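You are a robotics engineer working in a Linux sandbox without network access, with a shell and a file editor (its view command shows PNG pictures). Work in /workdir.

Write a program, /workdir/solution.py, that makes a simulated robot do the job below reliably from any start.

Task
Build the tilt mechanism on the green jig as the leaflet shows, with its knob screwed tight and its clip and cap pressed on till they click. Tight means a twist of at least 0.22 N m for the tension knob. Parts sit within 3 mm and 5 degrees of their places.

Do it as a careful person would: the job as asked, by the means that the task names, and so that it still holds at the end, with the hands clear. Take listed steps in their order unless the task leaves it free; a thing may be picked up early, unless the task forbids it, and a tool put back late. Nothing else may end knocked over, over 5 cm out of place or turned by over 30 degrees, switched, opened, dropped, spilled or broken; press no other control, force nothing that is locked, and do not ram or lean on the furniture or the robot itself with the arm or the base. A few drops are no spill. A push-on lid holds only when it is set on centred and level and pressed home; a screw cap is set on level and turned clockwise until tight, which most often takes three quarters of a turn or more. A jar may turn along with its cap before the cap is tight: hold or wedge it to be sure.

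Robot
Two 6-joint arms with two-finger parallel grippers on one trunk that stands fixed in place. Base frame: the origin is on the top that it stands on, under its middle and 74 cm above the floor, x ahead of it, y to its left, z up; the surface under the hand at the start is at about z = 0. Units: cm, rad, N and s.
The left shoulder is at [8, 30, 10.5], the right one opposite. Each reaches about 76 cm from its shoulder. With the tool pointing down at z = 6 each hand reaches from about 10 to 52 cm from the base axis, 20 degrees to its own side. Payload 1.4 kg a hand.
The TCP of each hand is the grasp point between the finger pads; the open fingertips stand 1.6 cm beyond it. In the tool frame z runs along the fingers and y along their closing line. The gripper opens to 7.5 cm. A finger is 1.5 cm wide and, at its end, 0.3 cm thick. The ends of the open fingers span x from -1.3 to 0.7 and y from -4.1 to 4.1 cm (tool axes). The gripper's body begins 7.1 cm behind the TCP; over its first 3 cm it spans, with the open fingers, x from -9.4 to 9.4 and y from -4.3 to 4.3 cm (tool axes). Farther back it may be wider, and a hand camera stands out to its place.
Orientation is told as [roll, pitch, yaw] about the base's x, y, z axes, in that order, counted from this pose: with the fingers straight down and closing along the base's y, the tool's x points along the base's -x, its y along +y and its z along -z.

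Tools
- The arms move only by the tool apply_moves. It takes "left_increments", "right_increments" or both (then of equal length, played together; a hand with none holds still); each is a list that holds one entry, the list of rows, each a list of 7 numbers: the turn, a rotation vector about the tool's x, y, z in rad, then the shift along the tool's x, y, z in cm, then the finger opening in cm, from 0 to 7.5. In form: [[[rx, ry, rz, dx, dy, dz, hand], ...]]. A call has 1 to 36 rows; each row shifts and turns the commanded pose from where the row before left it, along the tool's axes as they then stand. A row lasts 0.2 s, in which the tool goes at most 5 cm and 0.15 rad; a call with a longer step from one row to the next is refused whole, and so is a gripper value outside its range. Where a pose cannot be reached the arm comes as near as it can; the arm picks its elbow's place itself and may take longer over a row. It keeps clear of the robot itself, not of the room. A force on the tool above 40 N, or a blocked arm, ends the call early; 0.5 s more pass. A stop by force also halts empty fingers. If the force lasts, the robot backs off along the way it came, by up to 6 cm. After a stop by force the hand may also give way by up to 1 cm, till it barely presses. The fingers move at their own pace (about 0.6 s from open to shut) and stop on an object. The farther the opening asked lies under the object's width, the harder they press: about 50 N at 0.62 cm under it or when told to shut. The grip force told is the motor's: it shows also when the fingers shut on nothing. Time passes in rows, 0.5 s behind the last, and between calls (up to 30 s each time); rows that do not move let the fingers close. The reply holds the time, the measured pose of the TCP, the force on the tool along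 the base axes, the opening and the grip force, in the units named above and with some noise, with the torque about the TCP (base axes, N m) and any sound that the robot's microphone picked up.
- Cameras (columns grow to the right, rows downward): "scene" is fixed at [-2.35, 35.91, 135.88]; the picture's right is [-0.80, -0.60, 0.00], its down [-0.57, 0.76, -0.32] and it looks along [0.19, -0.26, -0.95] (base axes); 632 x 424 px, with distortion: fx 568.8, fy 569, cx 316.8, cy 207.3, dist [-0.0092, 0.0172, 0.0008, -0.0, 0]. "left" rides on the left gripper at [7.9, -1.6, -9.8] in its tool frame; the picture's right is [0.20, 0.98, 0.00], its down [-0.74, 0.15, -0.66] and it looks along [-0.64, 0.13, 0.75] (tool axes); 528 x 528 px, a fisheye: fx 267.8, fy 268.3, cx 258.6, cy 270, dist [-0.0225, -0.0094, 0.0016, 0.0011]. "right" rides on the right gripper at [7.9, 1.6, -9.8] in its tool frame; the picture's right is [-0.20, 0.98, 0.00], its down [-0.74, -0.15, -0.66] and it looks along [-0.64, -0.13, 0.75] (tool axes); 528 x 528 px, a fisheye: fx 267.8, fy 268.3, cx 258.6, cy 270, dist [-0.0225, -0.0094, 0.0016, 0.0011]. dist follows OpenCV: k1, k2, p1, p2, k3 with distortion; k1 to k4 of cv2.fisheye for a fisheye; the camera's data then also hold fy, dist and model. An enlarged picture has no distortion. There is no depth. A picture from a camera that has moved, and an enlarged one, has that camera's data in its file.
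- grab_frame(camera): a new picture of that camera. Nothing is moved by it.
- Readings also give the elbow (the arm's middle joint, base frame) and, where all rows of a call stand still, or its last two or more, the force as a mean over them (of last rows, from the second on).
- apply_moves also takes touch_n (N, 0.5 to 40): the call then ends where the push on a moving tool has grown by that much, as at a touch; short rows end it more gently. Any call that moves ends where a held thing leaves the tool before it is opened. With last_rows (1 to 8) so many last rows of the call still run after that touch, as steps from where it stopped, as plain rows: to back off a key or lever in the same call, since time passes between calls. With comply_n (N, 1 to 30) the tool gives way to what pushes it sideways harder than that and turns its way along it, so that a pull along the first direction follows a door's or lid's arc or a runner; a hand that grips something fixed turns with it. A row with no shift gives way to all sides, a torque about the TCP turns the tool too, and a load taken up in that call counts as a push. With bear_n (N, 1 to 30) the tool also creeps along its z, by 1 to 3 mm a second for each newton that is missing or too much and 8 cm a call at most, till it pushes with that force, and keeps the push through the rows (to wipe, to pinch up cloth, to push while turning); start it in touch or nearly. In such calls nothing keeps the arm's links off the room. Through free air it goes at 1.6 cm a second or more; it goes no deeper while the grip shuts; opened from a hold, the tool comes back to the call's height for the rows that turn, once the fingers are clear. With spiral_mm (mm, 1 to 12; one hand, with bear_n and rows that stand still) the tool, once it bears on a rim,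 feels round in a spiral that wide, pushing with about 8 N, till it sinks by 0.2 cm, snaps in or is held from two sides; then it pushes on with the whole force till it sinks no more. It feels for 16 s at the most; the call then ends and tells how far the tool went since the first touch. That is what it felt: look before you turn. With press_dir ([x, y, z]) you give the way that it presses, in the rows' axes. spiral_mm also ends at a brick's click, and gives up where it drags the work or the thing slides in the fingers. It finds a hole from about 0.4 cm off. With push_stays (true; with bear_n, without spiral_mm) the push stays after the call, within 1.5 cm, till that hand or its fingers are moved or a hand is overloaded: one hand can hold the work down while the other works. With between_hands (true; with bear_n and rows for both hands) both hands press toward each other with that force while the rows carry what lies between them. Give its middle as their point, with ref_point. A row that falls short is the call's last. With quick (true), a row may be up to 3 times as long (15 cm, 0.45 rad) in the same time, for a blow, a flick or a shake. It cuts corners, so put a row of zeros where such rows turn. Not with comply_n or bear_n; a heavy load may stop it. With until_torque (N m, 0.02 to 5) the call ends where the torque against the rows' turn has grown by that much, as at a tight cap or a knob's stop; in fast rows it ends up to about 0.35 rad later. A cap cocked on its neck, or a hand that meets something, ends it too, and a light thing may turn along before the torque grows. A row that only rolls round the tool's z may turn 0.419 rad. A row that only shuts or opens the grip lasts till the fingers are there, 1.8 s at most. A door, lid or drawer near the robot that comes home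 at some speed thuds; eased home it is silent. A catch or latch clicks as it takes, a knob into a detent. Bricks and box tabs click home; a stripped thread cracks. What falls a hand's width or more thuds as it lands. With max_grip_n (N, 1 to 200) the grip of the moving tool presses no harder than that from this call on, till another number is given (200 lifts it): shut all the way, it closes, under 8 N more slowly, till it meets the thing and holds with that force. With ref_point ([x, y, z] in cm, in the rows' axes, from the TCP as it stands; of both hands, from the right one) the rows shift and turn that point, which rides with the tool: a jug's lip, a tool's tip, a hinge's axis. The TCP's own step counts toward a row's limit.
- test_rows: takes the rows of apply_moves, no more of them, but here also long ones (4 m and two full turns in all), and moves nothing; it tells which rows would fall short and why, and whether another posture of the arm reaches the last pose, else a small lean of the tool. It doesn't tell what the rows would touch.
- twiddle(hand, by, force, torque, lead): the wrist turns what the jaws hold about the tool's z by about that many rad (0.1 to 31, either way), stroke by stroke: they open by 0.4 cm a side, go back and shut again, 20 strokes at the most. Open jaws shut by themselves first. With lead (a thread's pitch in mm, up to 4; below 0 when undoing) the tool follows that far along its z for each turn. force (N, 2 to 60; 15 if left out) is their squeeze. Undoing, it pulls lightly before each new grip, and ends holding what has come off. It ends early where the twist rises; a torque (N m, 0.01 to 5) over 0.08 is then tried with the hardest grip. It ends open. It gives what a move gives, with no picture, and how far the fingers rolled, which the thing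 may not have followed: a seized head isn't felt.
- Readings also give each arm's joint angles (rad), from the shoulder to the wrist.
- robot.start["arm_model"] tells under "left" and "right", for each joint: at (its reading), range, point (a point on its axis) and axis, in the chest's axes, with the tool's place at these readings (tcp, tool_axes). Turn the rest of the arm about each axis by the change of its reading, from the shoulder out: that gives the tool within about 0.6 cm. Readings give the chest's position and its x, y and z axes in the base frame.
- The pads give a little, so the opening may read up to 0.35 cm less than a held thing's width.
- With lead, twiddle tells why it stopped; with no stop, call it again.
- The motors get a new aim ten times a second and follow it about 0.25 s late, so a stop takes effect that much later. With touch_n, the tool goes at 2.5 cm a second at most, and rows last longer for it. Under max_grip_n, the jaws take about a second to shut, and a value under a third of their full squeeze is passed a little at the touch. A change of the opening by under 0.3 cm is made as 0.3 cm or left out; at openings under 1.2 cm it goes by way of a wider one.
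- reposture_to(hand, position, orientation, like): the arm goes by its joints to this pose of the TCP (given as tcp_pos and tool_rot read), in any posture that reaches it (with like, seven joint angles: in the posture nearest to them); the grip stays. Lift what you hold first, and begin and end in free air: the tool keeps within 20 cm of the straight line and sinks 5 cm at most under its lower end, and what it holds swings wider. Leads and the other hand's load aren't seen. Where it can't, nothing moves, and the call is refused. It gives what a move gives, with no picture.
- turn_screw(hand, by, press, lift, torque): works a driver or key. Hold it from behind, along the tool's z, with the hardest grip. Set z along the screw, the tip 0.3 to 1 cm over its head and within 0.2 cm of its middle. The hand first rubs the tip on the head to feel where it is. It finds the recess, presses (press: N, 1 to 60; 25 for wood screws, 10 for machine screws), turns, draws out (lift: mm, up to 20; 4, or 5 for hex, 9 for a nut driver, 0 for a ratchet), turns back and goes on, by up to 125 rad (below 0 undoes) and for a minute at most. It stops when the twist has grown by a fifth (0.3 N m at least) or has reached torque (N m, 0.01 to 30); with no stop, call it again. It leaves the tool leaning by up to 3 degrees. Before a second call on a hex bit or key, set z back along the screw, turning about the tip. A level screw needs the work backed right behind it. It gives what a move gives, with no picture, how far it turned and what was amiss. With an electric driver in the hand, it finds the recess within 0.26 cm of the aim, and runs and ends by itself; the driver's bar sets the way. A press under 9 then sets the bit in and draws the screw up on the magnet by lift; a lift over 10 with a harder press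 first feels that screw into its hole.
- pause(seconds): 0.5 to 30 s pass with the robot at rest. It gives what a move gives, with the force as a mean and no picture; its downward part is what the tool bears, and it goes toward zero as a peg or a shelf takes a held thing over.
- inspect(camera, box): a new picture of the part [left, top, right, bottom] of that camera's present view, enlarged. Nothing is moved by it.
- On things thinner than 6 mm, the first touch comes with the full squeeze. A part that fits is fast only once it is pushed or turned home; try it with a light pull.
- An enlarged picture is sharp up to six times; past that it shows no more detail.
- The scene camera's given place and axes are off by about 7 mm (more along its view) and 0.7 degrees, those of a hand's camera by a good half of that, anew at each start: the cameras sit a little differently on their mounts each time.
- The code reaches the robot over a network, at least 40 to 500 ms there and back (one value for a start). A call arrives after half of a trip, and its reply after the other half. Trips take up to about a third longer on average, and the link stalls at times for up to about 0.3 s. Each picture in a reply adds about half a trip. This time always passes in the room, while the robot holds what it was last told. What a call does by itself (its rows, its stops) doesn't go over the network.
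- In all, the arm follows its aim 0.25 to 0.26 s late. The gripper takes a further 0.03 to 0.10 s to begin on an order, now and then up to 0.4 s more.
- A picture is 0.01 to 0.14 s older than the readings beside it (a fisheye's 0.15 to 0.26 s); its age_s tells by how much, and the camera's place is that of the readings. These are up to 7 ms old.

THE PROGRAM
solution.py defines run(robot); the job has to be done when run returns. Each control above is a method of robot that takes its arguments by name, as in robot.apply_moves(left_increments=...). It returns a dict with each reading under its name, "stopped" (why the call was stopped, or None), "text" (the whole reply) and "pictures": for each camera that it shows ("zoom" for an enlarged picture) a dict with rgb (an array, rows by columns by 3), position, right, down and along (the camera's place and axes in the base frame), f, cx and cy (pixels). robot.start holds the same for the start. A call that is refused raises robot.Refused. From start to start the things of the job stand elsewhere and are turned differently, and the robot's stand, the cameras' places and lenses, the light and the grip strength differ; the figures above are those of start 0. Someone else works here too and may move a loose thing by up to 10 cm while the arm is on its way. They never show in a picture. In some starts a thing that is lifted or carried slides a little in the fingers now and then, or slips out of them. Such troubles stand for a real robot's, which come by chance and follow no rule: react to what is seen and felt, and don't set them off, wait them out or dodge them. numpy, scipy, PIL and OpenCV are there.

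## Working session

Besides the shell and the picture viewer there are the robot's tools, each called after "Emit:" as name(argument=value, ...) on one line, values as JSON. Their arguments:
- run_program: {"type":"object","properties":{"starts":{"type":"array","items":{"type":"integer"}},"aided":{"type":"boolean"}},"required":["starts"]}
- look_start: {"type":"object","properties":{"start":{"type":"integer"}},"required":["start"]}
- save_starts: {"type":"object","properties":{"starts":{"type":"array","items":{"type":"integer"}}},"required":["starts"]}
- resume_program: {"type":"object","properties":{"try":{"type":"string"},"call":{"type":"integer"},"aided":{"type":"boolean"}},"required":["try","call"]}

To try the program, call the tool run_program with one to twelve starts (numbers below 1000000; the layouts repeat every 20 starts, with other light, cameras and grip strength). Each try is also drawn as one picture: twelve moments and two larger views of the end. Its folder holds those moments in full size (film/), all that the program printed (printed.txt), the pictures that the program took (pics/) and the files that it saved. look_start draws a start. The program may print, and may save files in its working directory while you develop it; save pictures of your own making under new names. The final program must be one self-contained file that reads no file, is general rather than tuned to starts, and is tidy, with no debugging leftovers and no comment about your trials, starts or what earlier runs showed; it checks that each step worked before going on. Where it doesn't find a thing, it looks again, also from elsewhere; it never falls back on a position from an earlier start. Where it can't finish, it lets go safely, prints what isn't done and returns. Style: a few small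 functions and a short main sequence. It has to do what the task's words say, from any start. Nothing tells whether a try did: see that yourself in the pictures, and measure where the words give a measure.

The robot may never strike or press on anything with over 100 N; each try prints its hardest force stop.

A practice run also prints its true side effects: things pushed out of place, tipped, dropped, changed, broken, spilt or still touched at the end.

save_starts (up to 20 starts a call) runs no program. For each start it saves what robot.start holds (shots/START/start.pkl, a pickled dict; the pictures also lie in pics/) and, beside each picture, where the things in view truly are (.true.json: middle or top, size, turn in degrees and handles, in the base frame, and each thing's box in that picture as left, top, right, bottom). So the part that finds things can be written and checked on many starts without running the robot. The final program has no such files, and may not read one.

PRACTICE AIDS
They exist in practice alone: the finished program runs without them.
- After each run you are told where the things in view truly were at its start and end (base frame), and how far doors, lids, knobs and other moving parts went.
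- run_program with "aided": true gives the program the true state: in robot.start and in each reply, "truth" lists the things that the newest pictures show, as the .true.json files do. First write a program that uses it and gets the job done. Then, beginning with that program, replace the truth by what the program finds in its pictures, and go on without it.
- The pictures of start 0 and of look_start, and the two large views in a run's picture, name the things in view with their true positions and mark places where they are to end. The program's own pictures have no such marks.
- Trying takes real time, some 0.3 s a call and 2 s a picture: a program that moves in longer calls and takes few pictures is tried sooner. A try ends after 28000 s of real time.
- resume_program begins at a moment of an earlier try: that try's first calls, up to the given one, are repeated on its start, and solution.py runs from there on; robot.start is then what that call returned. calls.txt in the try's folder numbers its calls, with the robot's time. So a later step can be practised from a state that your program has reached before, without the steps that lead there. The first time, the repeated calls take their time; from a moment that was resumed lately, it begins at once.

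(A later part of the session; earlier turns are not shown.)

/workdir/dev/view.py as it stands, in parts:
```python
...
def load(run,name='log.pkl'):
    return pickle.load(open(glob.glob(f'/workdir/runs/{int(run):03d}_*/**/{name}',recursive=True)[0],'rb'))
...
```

View /workdir/start0/pics/000_scene.png

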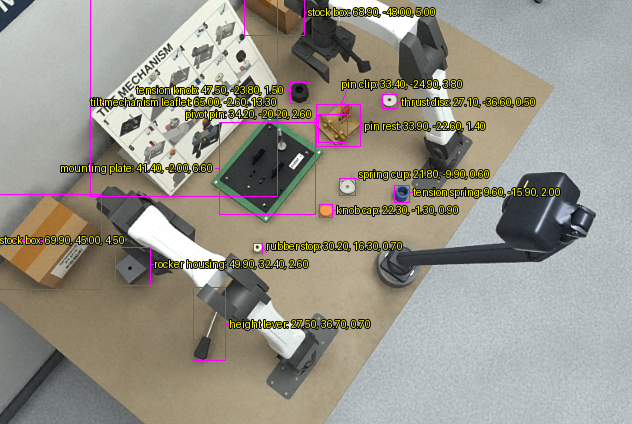

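```bash
cd /workdir; cat src/z2.py; cat dev/view.py; ls runs/011_start0 runs/011_start0/film | head -50; cat runs/011_start0/notes.txt | head -150; python3 -c "
import json;d=json.load(open('shots/0/pics/'+__import__('os').listdir('shots/0/pics')[0].split('_')[0]+'_scene.true.json'))
for t in d['things']: print(t)"
```

```text
def job(robot):
    arm = Arm(robot, 'left'); rec = []
    arm.glide(hand_pose((40, 10, 15), -0.6, 0.4), 3.0); arm.rest()
    def step(d, tag, n=1, tail=0):
        arm.play([shifted(arm.aim, np.array(d) * k / n) for k in range(1, n + 1)] + [shifted(arm.aim, np.array(d))] * tail)
        rec.append((tag, arm.aim, arm.reading, arm.force, arm.chain.solve(arm.aim, arm.joints)[0], arm.joints))
    for k in range(4): step((0, 0, 0), 'zero')
    for ax, name in ((Z, 'z'), (X, 'x')):
        for sg in (1, -1):
            for k in range(10): step(ax * sg * 0.05, name + 'stair')
        for k in range(3): step((0, 0, 0), 'zero')
    rng = np.random.default_rng(0)
    for n, tail, size in ((1, 0, .15), (4, 0, .15), (1, 4, .15), (12, 0, .15), (1, 0, .6), (8, 0, .6)):
        for k in range(10): step(rng.normal(size=3) * size, f'r{n}_{tail}_{size}', n, tail)
    _pk.dump(rec, open('rec.pkl', 'wb'))
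def run(robot):
    spy = Spy(robot)
    try: job(spy)
    finally: spy.save()
import pickle,sys,cv2,numpy as np,re,glob
def load(run,name='log.pkl'):
    return pickle.load(open(glob.glob(f'/workdir/runs/{int(run):03d}_*/**/{name}',recursive=True)[0],'rb'))
def montage(ims,out,cols=3,size=528,tags=None):
    o=[]
    for i,im in enumerate(ims):
        h,w=im.shape[:2]; k=size/max(h,w); im=cv2.resize(im,None,fx=k,fy=k,interpolation=cv2.INTER_AREA if k<1 else cv2.INTER_CUBIC)
        c=np.zeros((size,size,3),np.uint8); c[:im.shape[0],:im.shape[1]]=im[:size,:size]
        if tags: cv2.putText(c,tags[i],(4,16),0,0.5,(255,0,255),1,cv2.LINE_AA)
        o.append(c)
    while len(o)%cols: o.append(np.zeros_like(o[0]))
    cv2.imwrite(out,np.vstack([np.hstack(o[i:i+cols]) for i in range(0,len(o),cols)])[:,:,::-1])
def gam(im,g=0.6): return (255*(im/255.)**g).astype(np.uint8)
if __name__=='__main__':
    L=load(sys.argv[1]); S=[e for e in L if re.search(sys.argv[2],e['tag'])]
    montage([gam(e['pic']['rgb'],0.7) for e in S],'/workdir/pics/a.png',int(sys.argv[3]) if len(sys.argv)>3 else 3,int(sys.argv[4]) if len(sys.argv)>4 else 528,[e['tag'] for e in S])
runs/011_start0:
calls.pkl
calls.txt
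film
film.png
notes.txt
ov
pics
printed.txt
solution.py

runs/011_start0/film:
00_0s.png
01_23s.png
02_45s.png
03_68s.png
04_90s.png
05_113s.png
06_139s.png
07_171s.png
08_220s.png
09_272s.png
10_319s.png
11_398s.png
   5 fingers left 0.94 [0.01 -0.22 -0.10 -0.24 0.05 -0.18] 2.02
   9 fingers left 0.92 [0.06 -0.23 -0.03 -0.24 0.05 -0.21] 4.02
  13 fingers left 0.93 [0.01 -0.22 -0.01 -0.24 0.04 -0.20] 6.02
  18 fingers right 0.88 [0.12 0.04 0.03 0.98 0.24 -0.90] 2.02
  22 fingers right 0.98 [0.01 -0.03 0.03 0.96 0.24 -0.90] 4.02
  26 fingers right 0.97 [-0.08 -0.08 0.08 0.96 0.24 -0.89] 6.02
  30 view left 0.92 [0.01 0.19 0.74 0.30 0.11 -0.01]
  33 view left 0.81 [0.76 0.81 -0.26 -0.33 0.26 -0.61]
  36 view left 0.90 [-0.52 -0.53 0.12 0.27 -0.35 0.43]
  39 view left 0.82 [0.29 0.38 0.12 -0.07 0.16 -0.03]
  42 view left 0.81 [0.11 -0.28 0.19 -0.05 -0.12 0.17]
  45 view left 0.93 [-0.13 0.04 -0.27 -0.10 -0.01 0.04]
  48 view left 0.89 [0.01 -0.07 -0.18 -0.15 -0.13 -0.06]
  48 flaws [-0.21 -0.19 -0.25 -0.15 -0.44 -0.62 0.00 -0.33 -0.60 -0.23 0.03 -0.26 0.87 -0.49 0.09 -0.37 0.07 -0.36 0.67 -0.88 0.18 -0.20 -0.07 -0.04]
  53 view right 0.92 [-0.22 -0.11 1.28 0.15 0.08 0.01]
  56 view right 0.86 [-0.90 0.01 -0.13 -0.03 -0.31 -0.41]
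  59 view right 0.92 [0.42 0.04 0.06 -0.13 0.42 0.21]
  62 view right 0.84 [-0.46 0.28 -0.09 0.02 -0.31 -0.21]
  65 view right 0.78 [-0.14 0.35 0.04 -0.18 0.05 0.02]
  68 view right 0.93 [-0.03 0.06 0.21 0.06 -0.06 0.08]
  71 view right 0.89 [-0.24 0.03 0.18 -0.22 0.10 -0.22]
  71 flaws [-0.16 -0.36 -0.06 -0.08 -0.15 0.36 0.00 -0.48 -0.57 -0.21 0.13 -0.34 -0.28 0.75 -0.18 1.62 0.40 -1.49 -0.35 -1.04 -0.10 -0.07 0.07 -0.17]
  71 plan rubber stop 0.05 left 2.20 -0.45 0.05
  77 sight rubber stop 0.93 [-0.04 -0.13 -0.01 -0.01 -0.03 -0.00] -0.00
  80 sight rubber stop 0.97 [-0.04 -0.14 -0.01 -0.03 0.02 -0.00] -0.00
  85 grip 1.76 49.60 [-1.80 0.90 -0.20] [0.24 0.02 2.01]
  88 sight rubber stop 0.54 [0.05 0.00 -0.01 0.05 -0.03 0.02] 6.31
  88 in hand [-0.04 0.03 0.01 -0.05 0.00 -0.00] 1.76 [0.00 -0.80 -1.70]
  93 align 0.90 0.62 jig [-0.16 -0.21 -0.05 -0.07 0.05 0.11] held [0.03 -0.04 -0.01 -0.00 0.00 0.01] miss [-0.10 -0.07 0.19]
 103 align 0.91 0.63 jig [-0.13 -0.18 -0.08 -0.07 0.05 0.08] held [0.01 -0.02 -0.00 -0.01 -0.00 0.01] miss [-0.04 0.05 -0.08]
 103    push 1.87 lag -0.11 off [-0.02 0.02 -0.05 -0.04 0.05 1.87] [0.70 -0.40 -1.00]
 104    push 1.59 lag -0.09 off [-0.02 0.02 -0.05 -0.07 0.05 1.59] [-2.10 1.80 -1.10]
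 105    push 1.35 lag -0.03 off [-0.02 0.02 -0.05 -0.09 0.06 1.35] [-2.60 1.90 -1.90]
 106    push 1.16 lag 0.08 off [-0.31 -0.27 -0.00 -0.00 0.01 1.16] [6.00 -3.10 3.40]
 107    push 1.11 lag 0.33 off [-0.36 -0.37 -0.00 -0.00 0.01 1.11] [7.30 -4.20 5.20]
 108    push 0.73 lag 0.25 off [-0.42 -0.47 -0.06 0.01 -0.00 0.73] [1.20 -0.30 2.20]
 109    push 0.46 lag 0.28 off [-0.42 -0.47 -0.06 -0.02 -0.01 0.46] [-0.20 -0.40 1.40]
 110    push 0.26 lag 0.38 off [-0.42 -0.47 -0.06 -0.00 -0.02 0.26] [5.80 -4.20 9.80]
 111    push 0.21 lag 0.60 off [-0.47 -0.57 -0.00 -0.01 -0.01 0.21] [5.20 -3.80 11.00]
 118 sight rubber stop 0.97 [-0.06 -0.13 0.19 -0.04 -0.03 0.01] 1.37
 119 TRUTH [([41.4, 5.4, 2.0], -150.0, 0, [1.3, 2.8])]
 119 plan height lever 1.04 left 1.97 -1.24 0.15
 125 sight height lever 0.62 [0.08 -0.05 -0.55 -0.24 0.01 0.04] 0.04
 129 sight height lever 0.65 [0.05 0.15 0.20 -0.01 0.12 0.01] 0.05
 133 grip 2.12 49.90 [-2.10 -0.60 0.10] [0.19 0.03 1.92]
 137 sight height lever 0.77 [0.91 0.31 -0.23 -0.02 0.03 -0.03] 6.36
 137 in hand [0.03 0.96 0.23 0.04 -0.01 0.02] 2.12 [0.30 -0.10 -2.80]
 142 align 0.96 0.61 jig [-0.05 -0.33 0.02 -0.06 -0.02 0.03] held [0.03 -0.63 0.06 0.00 0.02 -0.04] miss [-0.12 0.11 0.34]
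 148 align 0.96 0.63 jig [0.05 -0.26 0.02 -0.07 -0.01 -0.01] held [-0.05 -0.42 0.11 -0.01 0.00 0.00] miss [0.05 -0.01 0.10]
 148    push 2.30 lag 0.01 off [0.04 -0.50 -0.28 0.02 -0.01 2.30] [0.30 -1.10 -0.20]
 149    push 2.00 lag 0.01 off [0.10 -0.44 -0.27 -0.02 0.06 2.00] [5.00 -4.50 -0.10]
 150    push 1.88 lag 0.19 off [-0.01 -0.56 -0.29 0.03 0.01 1.88] [-0.10 -1.80 1.20]
 151    push 1.75 lag 0.37 off [-0.17 -0.73 -0.32 0.01 0.01 1.75] [5.10 -3.10 7.90]
 152    push 1.70 lag 0.59 off [-0.17 -0.67 -0.20 -0.00 0.03 1.70] [-0.70 0.10 8.30]
 160 sight height lever 0.39 [0.02 -0.09 0.25 0.01 0.09 0.07] 1.37
 161 TRUTH [([36.1, 2.0, 2.3], -90.0, 9, [0.3, 4.3])]
 161 plan rocker housing 0.91 left 5.60 1.36 0.45
 167 sight rocker housing 0.79 [0.62 -0.28 -0.10 -0.28 0.15 0.00] 0.00
 171 sight rocker housing 0.79 [0.06 0.18 0.01 0.05 0.08 0.04] 0.05
 175 grip 5.58 50.50 [3.00 -0.80 1.30] [-8.65 -0.02 6.65]
 179 sight rocker housing 0.85 [-0.30 0.09 0.09 -0.03 -0.13 -0.04] 5.95
 179 in hand [-0.06 0.31 -0.07 0.15 0.01 -0.00] 5.58 [0.60 -0.20 -5.50]
 185 align 0.79 0.67 jig [-0.51 0.15 -0.08 0.04 -0.10 0.07] held [0.01 0.04 -0.25 0.02 0.02 -0.02] miss [-0.32 0.54 -0.21]
 195 align 0.81 0.66 jig [-0.58 0.14 -0.07 0.01 -0.11 0.01] held [-0.04 -0.01 -0.15 0.01 0.02 -0.01] miss [0.09 0.01 0.10]
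 195    push 10.26 lag -0.41 off [0.06 -0.03 0.24 0.07 0.11 10.26] [-1.00 1.20 -5.40]
 196    push 9.67 lag -0.50 off [0.28 0.22 0.06 -0.04 0.12 9.67] [6.20 -3.30 -0.20]
 197    push 9.27 lag -0.40 off [0.28 0.33 0.13 0.00 0.12 9.27] [6.20 -4.00 -0.90]
 198    push 8.84 lag -0.34 off [0.28 0.33 0.13 -0.02 0.12 8.84] [4.30 -1.60 -0.80]
 199    push 8.22 lag -0.45 off [0.28 0.34 0.24 -0.02 0.18 8.22] [6.70 -3.20 -1.20]
 200    push 7.82 lag -0.35 off [0.28 0.34 0.13 -0.02 0.10 7.82] [-1.10 0.90 -4.80]
 201    push 7.28 lag -0.39 off [0.29 0.34 0.12 -0.03 0.06 7.28] [6.70 -3.60 1.60]
 202    push 7.06 lag -0.11 off [-0.62 0.22 -0.00 -0.11 0.01 7.06] [4.10 -1.10 1.30]
 203    push 6.79 lag 0.11 off [-1.03 0.32 -0.05 -0.13 0.03 6.79] [3.90 0.50 4.30]
 204    push 6.54 lag 0.36 off [-1.31 0.11 0.05 -0.12 0.06 6.54] [4.30 1.90 9.40]
 205    push 6.42 lag 0.53 off [-1.47 0.01 -0.02 -0.15 0.04 6.42] [2.10 2.50 12.00]
 213 sight rocker housing 0.20 [0.04 -0.04 -0.25 0.13 -0.20 0.05] 2.93
 214 TRUTH [([41.5, -1.8, 11.8], -90.0, 3, [8.7, 14.9])]
 214 plan pivot pin 1.31 right 1.80 -0.19 0.55
 221 sight pivot pin 0.76 [-0.01 -0.05 -0.49 -0.15 -0.08 -0.03] 2.57
 225 sight pivot pin 0.82 [-0.08 -0.38 0.14 -0.04 0.12 0.01] 2.58
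 229 grip 1.66 50.10 [-0.10 -1.40 1.20] [-0.97 -0.02 1.72]
 233 sight pivot pin 0.76 [-0.25 0.08 0.62 0.02 -0.00 0.03] 8.95
 233 in hand [-0.10 0.03 -0.67 -0.03 -0.00 -0.02] 1.66 [1.30 -1.60 -2.60]
 238 align 0.88 0.79 jig [0.22 -0.08 -0.13 -0.01 0.05 0.13] held [-0.01 0.23 -0.08 0.01 -0.00 -0.01] miss [-0.58 -0.28 -0.09]
 244 align 0.87 0.80 jig [0.28 -0.07 -0.15 -0.03 0.07 0.14] held [0.01 0.04 0.06 -0.00 -0.00 0.00] miss [0.02 0.01 -0.11]
 244    push 9.07 lag 0.12 off [0.01 0.28 0.04 -9.07 0.03 -0.07] [-0.90 -0.80 -1.50]
 245    push 8.60 lag 0.14 off [0.05 0.06 -0.22 -8.60 0.10 0.06] [-2.90 -3.20 -1.20]
 246    push 8.08 lag 0.13 off [-0.05 -0.05 -0.28 -8.08 0.04 0.08] [-2.30 -2.70 -0.70]
 247    push 7.57 lag 0.12 off [-0.10 0.07 -0.31 -7.57 -0.06 0.08] [-3.00 -3.50 -0.60]
 248    push 7.07 lag 0.11 off [-0.10 0.07 -0.30 -7.07 -0.03 0.09] [-1.80 -2.90 -1.20]
 249    push 6.57 lag 0.12 off [-0.20 0.08 -0.36 -6.57 -0.03 -0.03] [-2.50 -3.30 -1.30]
 250    push 6.06 lag 0.11 off [-0.11 0.20 -0.24 -6.06 0.02 -0.00] [-3.70 -3.10 -0.80]
 251    push 5.67 lag 0.22 off [-0.11 0.21 -0.24 -5.67 0.06 0.07] [-2.50 -3.60 -0.70]
 252    push 5.18 lag 0.16 off [-0.07 0.21 -0.21 -5.18 0.04 0.05] [-3.00 -2.50 -2.80]
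 253    push 4.71 lag 0.17 off [-0.07 0.22 -0.21 -4.71 0.03 0.01] [-2.00 -2.10 0.90]
 254    push 4.28 lag 0.22 off [-0.12 0.23 -0.24 -4.28 0.03 -0.03] [-4.50 -3.90 -1.80]
 255    push 3.83 lag 0.20 off [-0.12 0.23 -0.24 -3.83 -0.00 0.01] [-3.60 -5.20 -1.50]
 256    push 3.42 lag 0.24 off [-0.22 0.29 -0.24 -3.42 0.02 0.04] [-1.50 0.40 -1.00]
 257    push 3.02 lag 0.25 off [-0.32 0.30 -0.30 -3.02 0.00 -0.00] [-3.50 -4.50 -1.80]
 258    push 2.69 lag 0.31 off [-0.32 0.30 -0.30 -2.69 -0.01 0.01] [-2.80 -3.20 -1.30]
 259    push 2.26 lag 0.22 off [-0.33 0.19 -0.30 -2.26 -0.01 -0.01] [-3.60 -4.50 -1.70]
 260    push 1.91 lag 0.30 off [-0.38 0.43 -0.21 -1.91 -0.00 -0.02] [-4.00 -3.80 -1.20]
 261    push 1.62 lag 0.36 off [-0.33 0.43 -0.18 -1.62 -0.02 -0.01] [-4.10 -3.20 -1.80]
 262    push 1.44 lag 0.47 off [-0.57 0.66 0.07 -1.44 -0.08 0.00] [-2.80 2.90 1.90]
 263    push 1.40 lag 0.61 off [-0.81 0.83 -0.02 -1.40 -0.09 -0.02] [-6.80 -3.40 0.40]
 271 sight pivot pin 0.70 [0.00 0.03 -0.43 -1.14 0.09 -0.05] 4.09
 272 TRUTH [([40.5, -2.4, 3.9], -90.0, 90, [2.8, 5.0])]
 272 plan pin clip 1.00 right 2.37 -0.19 0.35
 277 sight pin clip 0.65 [-0.15 0.04 -2.06 -0.17 -0.23 -0.05] 0.95
 280 sight pin clip 0.60 [-0.17 0.06 -0.74 0.10 -0.07 -0.08] 0.87
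 285 grip 2.32 50.20 [-2.60 -1.30 0.70] [1.66 0.01 5.90]
 288 sight pin clip 0.57 [-0.13 0.62 0.37 0.04 0.01 0.00] 7.16
 288 in hand [0.13 0.57 -0.45 -0.00 -0.00 0.10] 2.32 [0.10 0.80 -2.70]
 293 align 0.60 0.70 jig [0.06 0.13 0.12 -0.07 -0.09 -0.11] held [-0.15 -0.21 0.60 -0.04 0.01 -0.00] miss [-0.10 -0.04 0.51]
 301 align 0.66 0.77 jig [-0.02 0.18 0.02 -0.00 -0.19 -0.18] held [-0.20 -0.30 0.48 -0.01 0.01 -0.01] miss [-0.03 0.12 0.08]
 305 align 0.65 0.76 jig [0.03 0.11 0.08 -0.01 -0.17 -0.12] held [-0.12 0.01 0.21 0.01 0.01 -0.02] miss [-0.06 0.01 -0.16]
 305    push 4.70 lag -0.10 off [0.23 0.34 -0.15 -0.01 -0.02 4.70] [2.80 2.80 1.40]
 306    push 4.43 lag -0.07 off [0.17 0.57 -0.18 -0.07 -0.04 4.43] [-3.60 -2.80 -1.90]
 307    push 4.39 lag 0.19 off [0.28 0.40 -0.13 -0.10 -0.04 4.39] [4.90 4.10 8.10]
 308    push 4.34 lag 0.44 off [0.28 0.40 -0.13 -0.11 -0.04 4.34] [3.20 3.20 10.50]
 309    push 4.25 lag 0.66 off [0.34 0.18 -0.11 -0.11 -0.06 4.25] [2.50 2.90 13.10]
 310    push 4.20 lag 0.90 off [0.56 -0.04 -0.15 -0.13 -0.08 4.20] [1.70 1.40 14.90]
 311    push 4.13 lag 1.13 off [0.61 -0.10 -0.13 -0.15 -0.08 4.13] [0.70 0.60 17.40]
 312    push 4.10 lag 1.32 off [0.61 -0.10 -0.01 -0.20 0.00 4.10] [0.00 0.50 20.00]
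 319 sight pin clip 0.31 [-0.01 -0.00 -0.64 -0.47 -0.23 -0.00] 1.18
 320 TRUTH [([50.3, -2.2, 1.3], -111.0, 103, [0.0, 2.7])]
 320 plan spring cup 1.07 left 4.20 -1.13 0.45
 327 sight spring cup 0.80 [-0.12 -0.02 4.32 0.14 -0.41 0.06] 0.06
 331 sight spring cup 0.88 [-0.28 0.07 -1.65 -0.22 0.11 0.09] 0.15
 341 grip 4.04 50.10 [-0.70 1.30 5.40] [0.17 0.01 1.95]
 344 sight spring cup 0.82 [0.03 -0.02 -0.02 0.01 0.03 0.01] 6.57
 344 in hand [-0.02 0.02 0.03 0.03 0.02 -0.03] 4.04 [0.90 -1.40 -1.60]
 344 real time 290.19 cpu 21.73
{'name': 'rubber stop', 'centre': [30.2, 16.3, 0.7], 'size': [2.2, 2.2, 1.5], 'yaw': -146.0, 'tilt': 0, 'foot_top_z': [0.0, 1.5], 'box': [253, 243, 262, 253]}
{'name': 'height lever', 'centre': [27.5, 36.7, 0.7], 'size': [2.9, 17.1, 1.4], 'yaw': -161.0, 'tilt': 0, 'foot_top_z': [0.0, 1.4], 'box': [193, 287, 225, 360]}
{'name': 'rocker housing', 'centre': [49.9, 32.4, 2.6], 'size': [17.4, 5.6, 5.2], 'yaw': 78.0, 'tilt': 0, 'foot_top_z': [0.0, 5.2], 'box': [115, 247, 150, 285]}
{'name': 'pivot pin', 'centre': [34.2, -20.2, 2.6], 'size': [1.8, 1.8, 9.7], 'yaw': -101.0, 'tilt': 90, 'foot_top_z': [1.5, 3.6], 'box': [318, 114, 347, 142]}
{'name': 'spring cup', 'centre': [21.8, -9.9, 0.6], 'size': [4.2, 4.2, 1.2], 'yaw': -140.0, 'tilt': 0, 'foot_top_z': [0.0, 1.2], 'box': [339, 178, 355, 195]}
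{'name': 'tension spring', 'centre': [9.6, -15.9, 2.0], 'size': [3.4, 3.4, 4.0], 'yaw': -120.0, 'tilt': 0, 'foot_top_z': [0.0, 4.0], 'box': [394, 185, 409, 202]}
{'name': 'thrust disc', 'centre': [27.1, -36.6, 0.5], 'size': [3.8, 3.8, 0.9], 'yaw': -142.0, 'tilt': 0, 'foot_top_z': [0.0, 0.9], 'box': [382, 94, 397, 108]}
{'name': 'pin clip', 'centre': [33.4, -24.9, 3.8], 'size': [2.4, 1.2, 5.6], 'yaw': -101.0, 'tilt': 0, 'foot_top_z': [1.0, 6.6], 'box': [341, 104, 351, 121]}
{'name': 'tension knob', 'centre': [47.5, -23.8, 1.5], 'size': [5.0, 5.0, 3.0], 'yaw': 35.0, 'tilt': 0, 'foot_top_z': [0.0, 3.0], 'box': [290, 82, 309, 103]}
{'name': 'knob cap', 'centre': [22.3, -1.3, 0.9], 'size': [3.2, 3.2, 1.8], 'yaw': 166.0, 'tilt': 0, 'foot_top_z': [0.0, 1.8], 'box': [319, 204, 332, 217]}
{'name': 'pin rest', 'centre': [33.9, -22.6, 1.4], 'size': [9.0, 8.0, 2.7], 'yaw': -101.0, 'tilt': 0, 'foot_top_z': [0.0, 2.7], 'box': [316, 104, 360, 146]}
{'name': 'mounting plate', 'centre': [41.4, -2.0, 6.6], 'size': [20.4, 15.2, 11.1], 'yaw': -90.0, 'tilt': 0, 'foot_top_z': [1.0, 12.1], 'box': [219, 122, 315, 214]}
{'name': 'stock box', 'centre': [69.9, 45.0, 4.5], 'size': [17.0, 13.0, 9.0], 'yaw': -87.0, 'tilt': 0, 'foot_top_z': [0.0, 9.0], 'box': [-3, 194, 101, 289]}
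{'name': 'stock box', 'centre': [68.9, -48.0, 5.0], 'size': [22.0, 15.0, 10.0], 'yaw': -92.0, 'tilt': 0, 'foot_top_z': [0.0, 10.0], 'box': [244, -10, 304, 35]}
{'name': 'tilt mechanism leaflet', 'centre': [65.0, -2.6, 13.3], 'size': [42.0, 19.3, 26.5], 'yaw': -92.0, 'tilt': 0, 'foot_top_z': [0.0, 26.5], 'box': [90, -10, 277, 196]}
```

View /workdir/runs/011_start0/film.png

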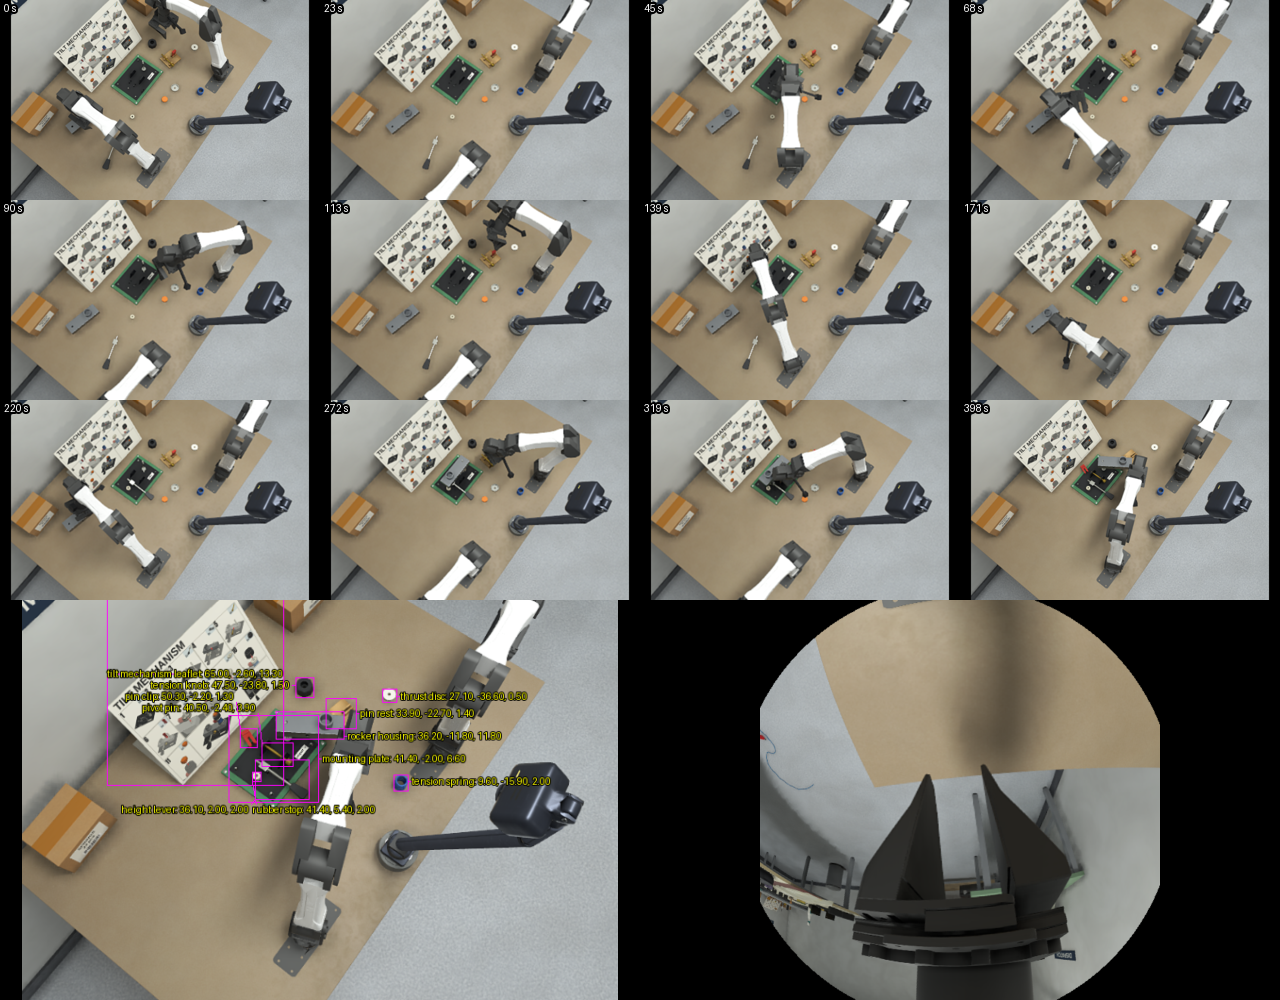

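```bash
cd /workdir; ls pics | head -80; ls runs/002_start1/pics runs/003_start2/pics | head -60; cat runs/011_start0/printed.txt | tail -20
```

```text
a.png
b.png
leaf.png
parts.png
scenes0.png
scenes12.png
scenes18.png
scenes6.png
runs/002_start1/pics:
000_left.json
000_left.png
000_right.json
000_right.png
000_scene.json
000_scene.png

runs/003_start2/pics:
000_left.json
000_left.png
000_right.json
000_right.png
000_scene.json
000_scene.png
001_zoom.json
001_zoom.png
002_zoom.json
002_zoom.png
003_zoom.json
003_zoom.png
004_zoom.json
004_zoom.png
005_zoom.json
005_zoom.png
006_zoom.json
006_zoom.png
007_zoom.json
007_zoom.png
008_zoom.json
008_zoom.png
009_zoom.json
009_zoom.png
010_zoom.json
010_zoom.png
Traceback (most recent call last):
  File "solution.py", line 1097, in run
    try: job(spy)
         ~~~^^^^^
  File "solution.py", line 1087, in job
    arm, held, jig, seat = bring(cell, part)
                           ~~~~~^^^^^^^^^^^^
  File "solution.py", line 1071, in bring
    cell.travel(arm, shifted(seat, lift + (1.0 if lift[2] + seat[2, 3] > 10 else 3.0) * Z - 1.0 * X * (part is PIN)) @ inv(held), part, held)
    ~~~~~~~~~~~^^^^^^^^^^^^^^^^^^^^^^^^^^^^^^^^^^^^^^^^^^^^^^^^^^^^^^^^^^^^^^^^^^^^^^^^^^^^^^^^^^^^^^^^^^^^^^^^^^^^^^^^^^^^^^^^^^^^^^^^^^^^^^
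  File "solution.py", line 843, in travel
    arm.swing(route(arm, goal, [(part.shape, held)] if part else [], self.obstacles(part)))
              ~~~~~^^^^^^^^^^^^^^^^^^^^^^^^^^^^^^^^^^^^^^^^^^^^^^^^^^^^^^^^^^^^^^^^^^^^^^^
  File "solution.py", line 798, in route
    raise Trouble(f"the {arm.name} arm can't reach its goal")
<run_path>.Trouble: the left arm can't reach its goal
```

View /workdir/pics/leaf.png

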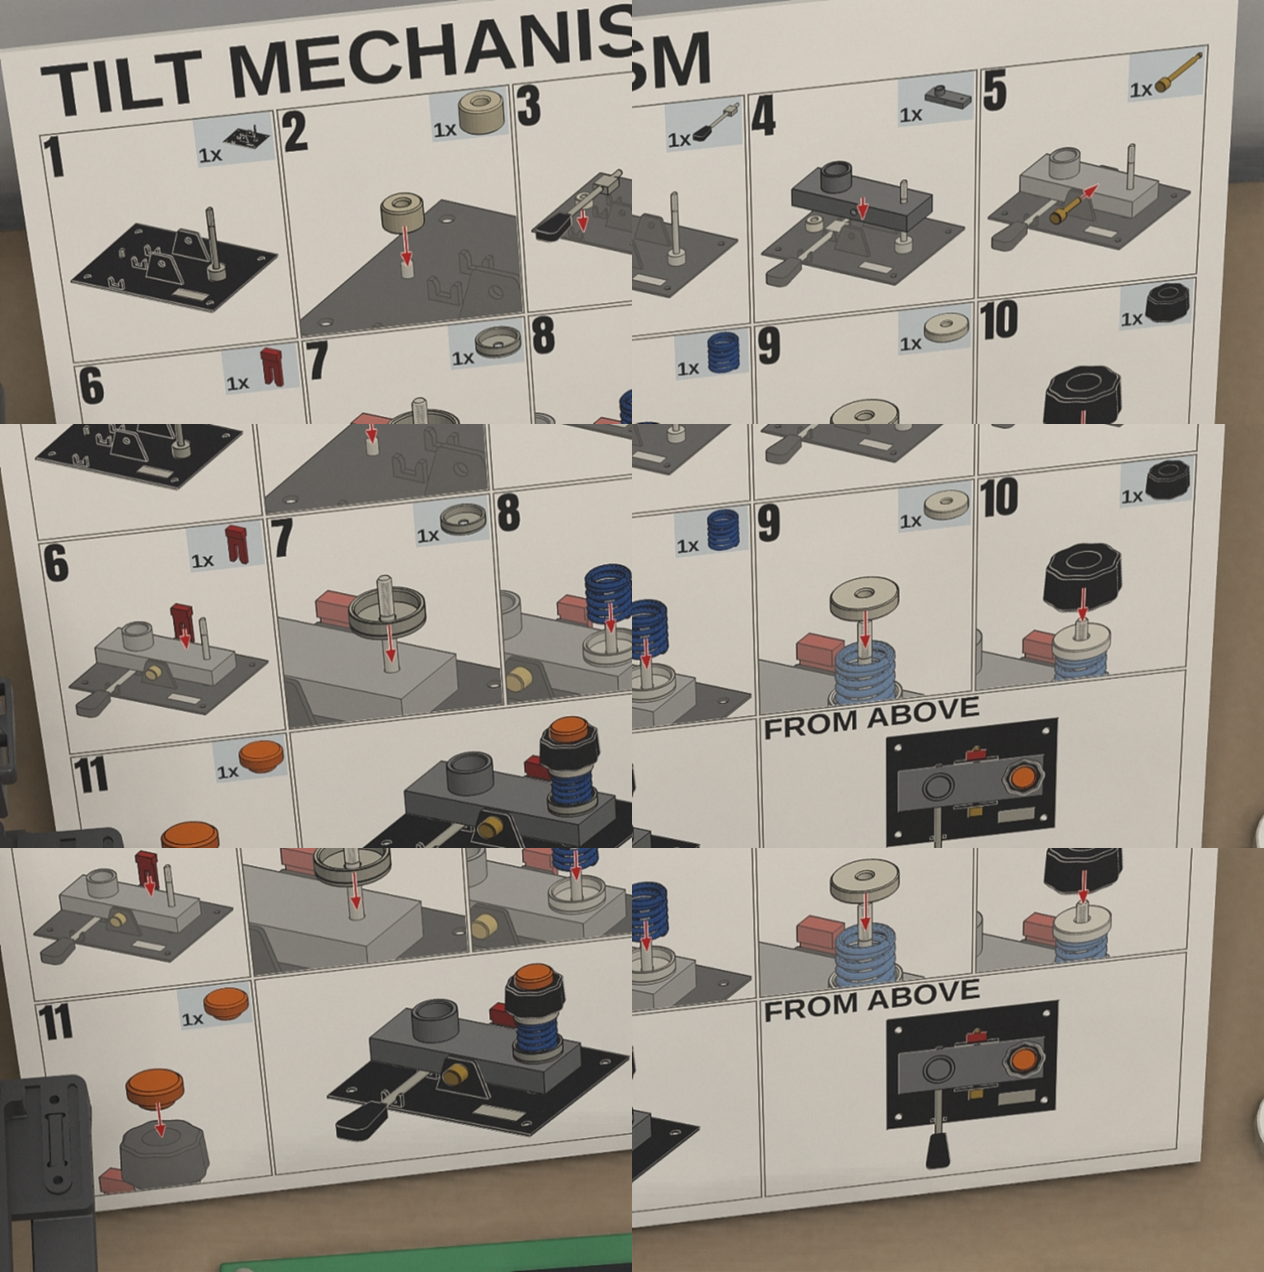

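```bash
cd /workdir; head -5 runs/011_start0/calls.txt; tail -3 runs/011_start0/calls.txt; grep -E "TRUTH|lever" runs/009_start0/notes.txt | head -20; python3 - <<'E'
import pickle
st=pickle.load(open('/workdir/shots/0/start.pkl','rb'))
print(st['arm_model']['left']['range']); print(st['text'][-900:])
E
```

```text
1 4.7 s apply_moves
2 5.9 s apply_moves
3 7.0 s pause
4 7.1 s grab_frame
5 7.3 s inspect
342 397.1 s apply_moves
343 398.2 s pause
344 398.3 s inspect
 137 plan height lever 1.11 left 1.97 -1.24 0.15
 142 sight height lever 0.64 [-0.03 0.20 -0.42 0.12 0.72 0.16] 0.16
 150 sight height lever 0.59 [0.17 0.34 0.02 -0.00 -0.02 0.16] 0.32
 161 sight height lever 0.76 [0.18 0.14 0.21 0.01 -0.02 0.10] 6.43
 198 sight height lever 0.76 [-0.19 0.26 -0.07 -0.13 0.04 0.20] 1.56
[[-2.58309, 3.01942], [-1.53589, 2.05949], [0.0, 0.0], [0.03491, 3.05433], [-1.53589, 1.53589], [0.03491, 3.10669], [-2.05949, 2.05949]]
time: 0.0
left_tcp_pos: [39.78, 29.73, 13.18]
left_tool_rot: [-0.005, -0.002, 0.003]
left_ft_force: [-0.4, -0.4, 0.9]
left_wrist_torque: [-0.01, -0.02, -0.01]
left_grip_width: 7.5
left_gripper_force: 0.0
left_joint angles: [0.003, 0.433, 0.0, 1.269, 1.436, 1.566, 0.007]
left_elbow: [19.09, 29.9, 34.51]
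right_tcp_pos: [39.84, -29.71, 13.1]
right_tool_rot: [0.005, -0.002, -0.004]
right_ft_force: [-0.7, 1.1, 0.2]
right_wrist_torque: [0.0, -0.03, 0.0]
right_grip_width: 7.5
right_gripper_force: 0.0
right_joint angles: [0.005, 0.435, 0.0, 1.271, 1.435, 1.566, 0.007]
right_elbow: [19.09, -29.89, 34.5]
chest position: [-0.0, -0.01, 10.51]
chest axes: [[1.0, 0.0, 0.0], [0.0, 1.0, 0.0], [0.0, 0.0, 1.0]]
```

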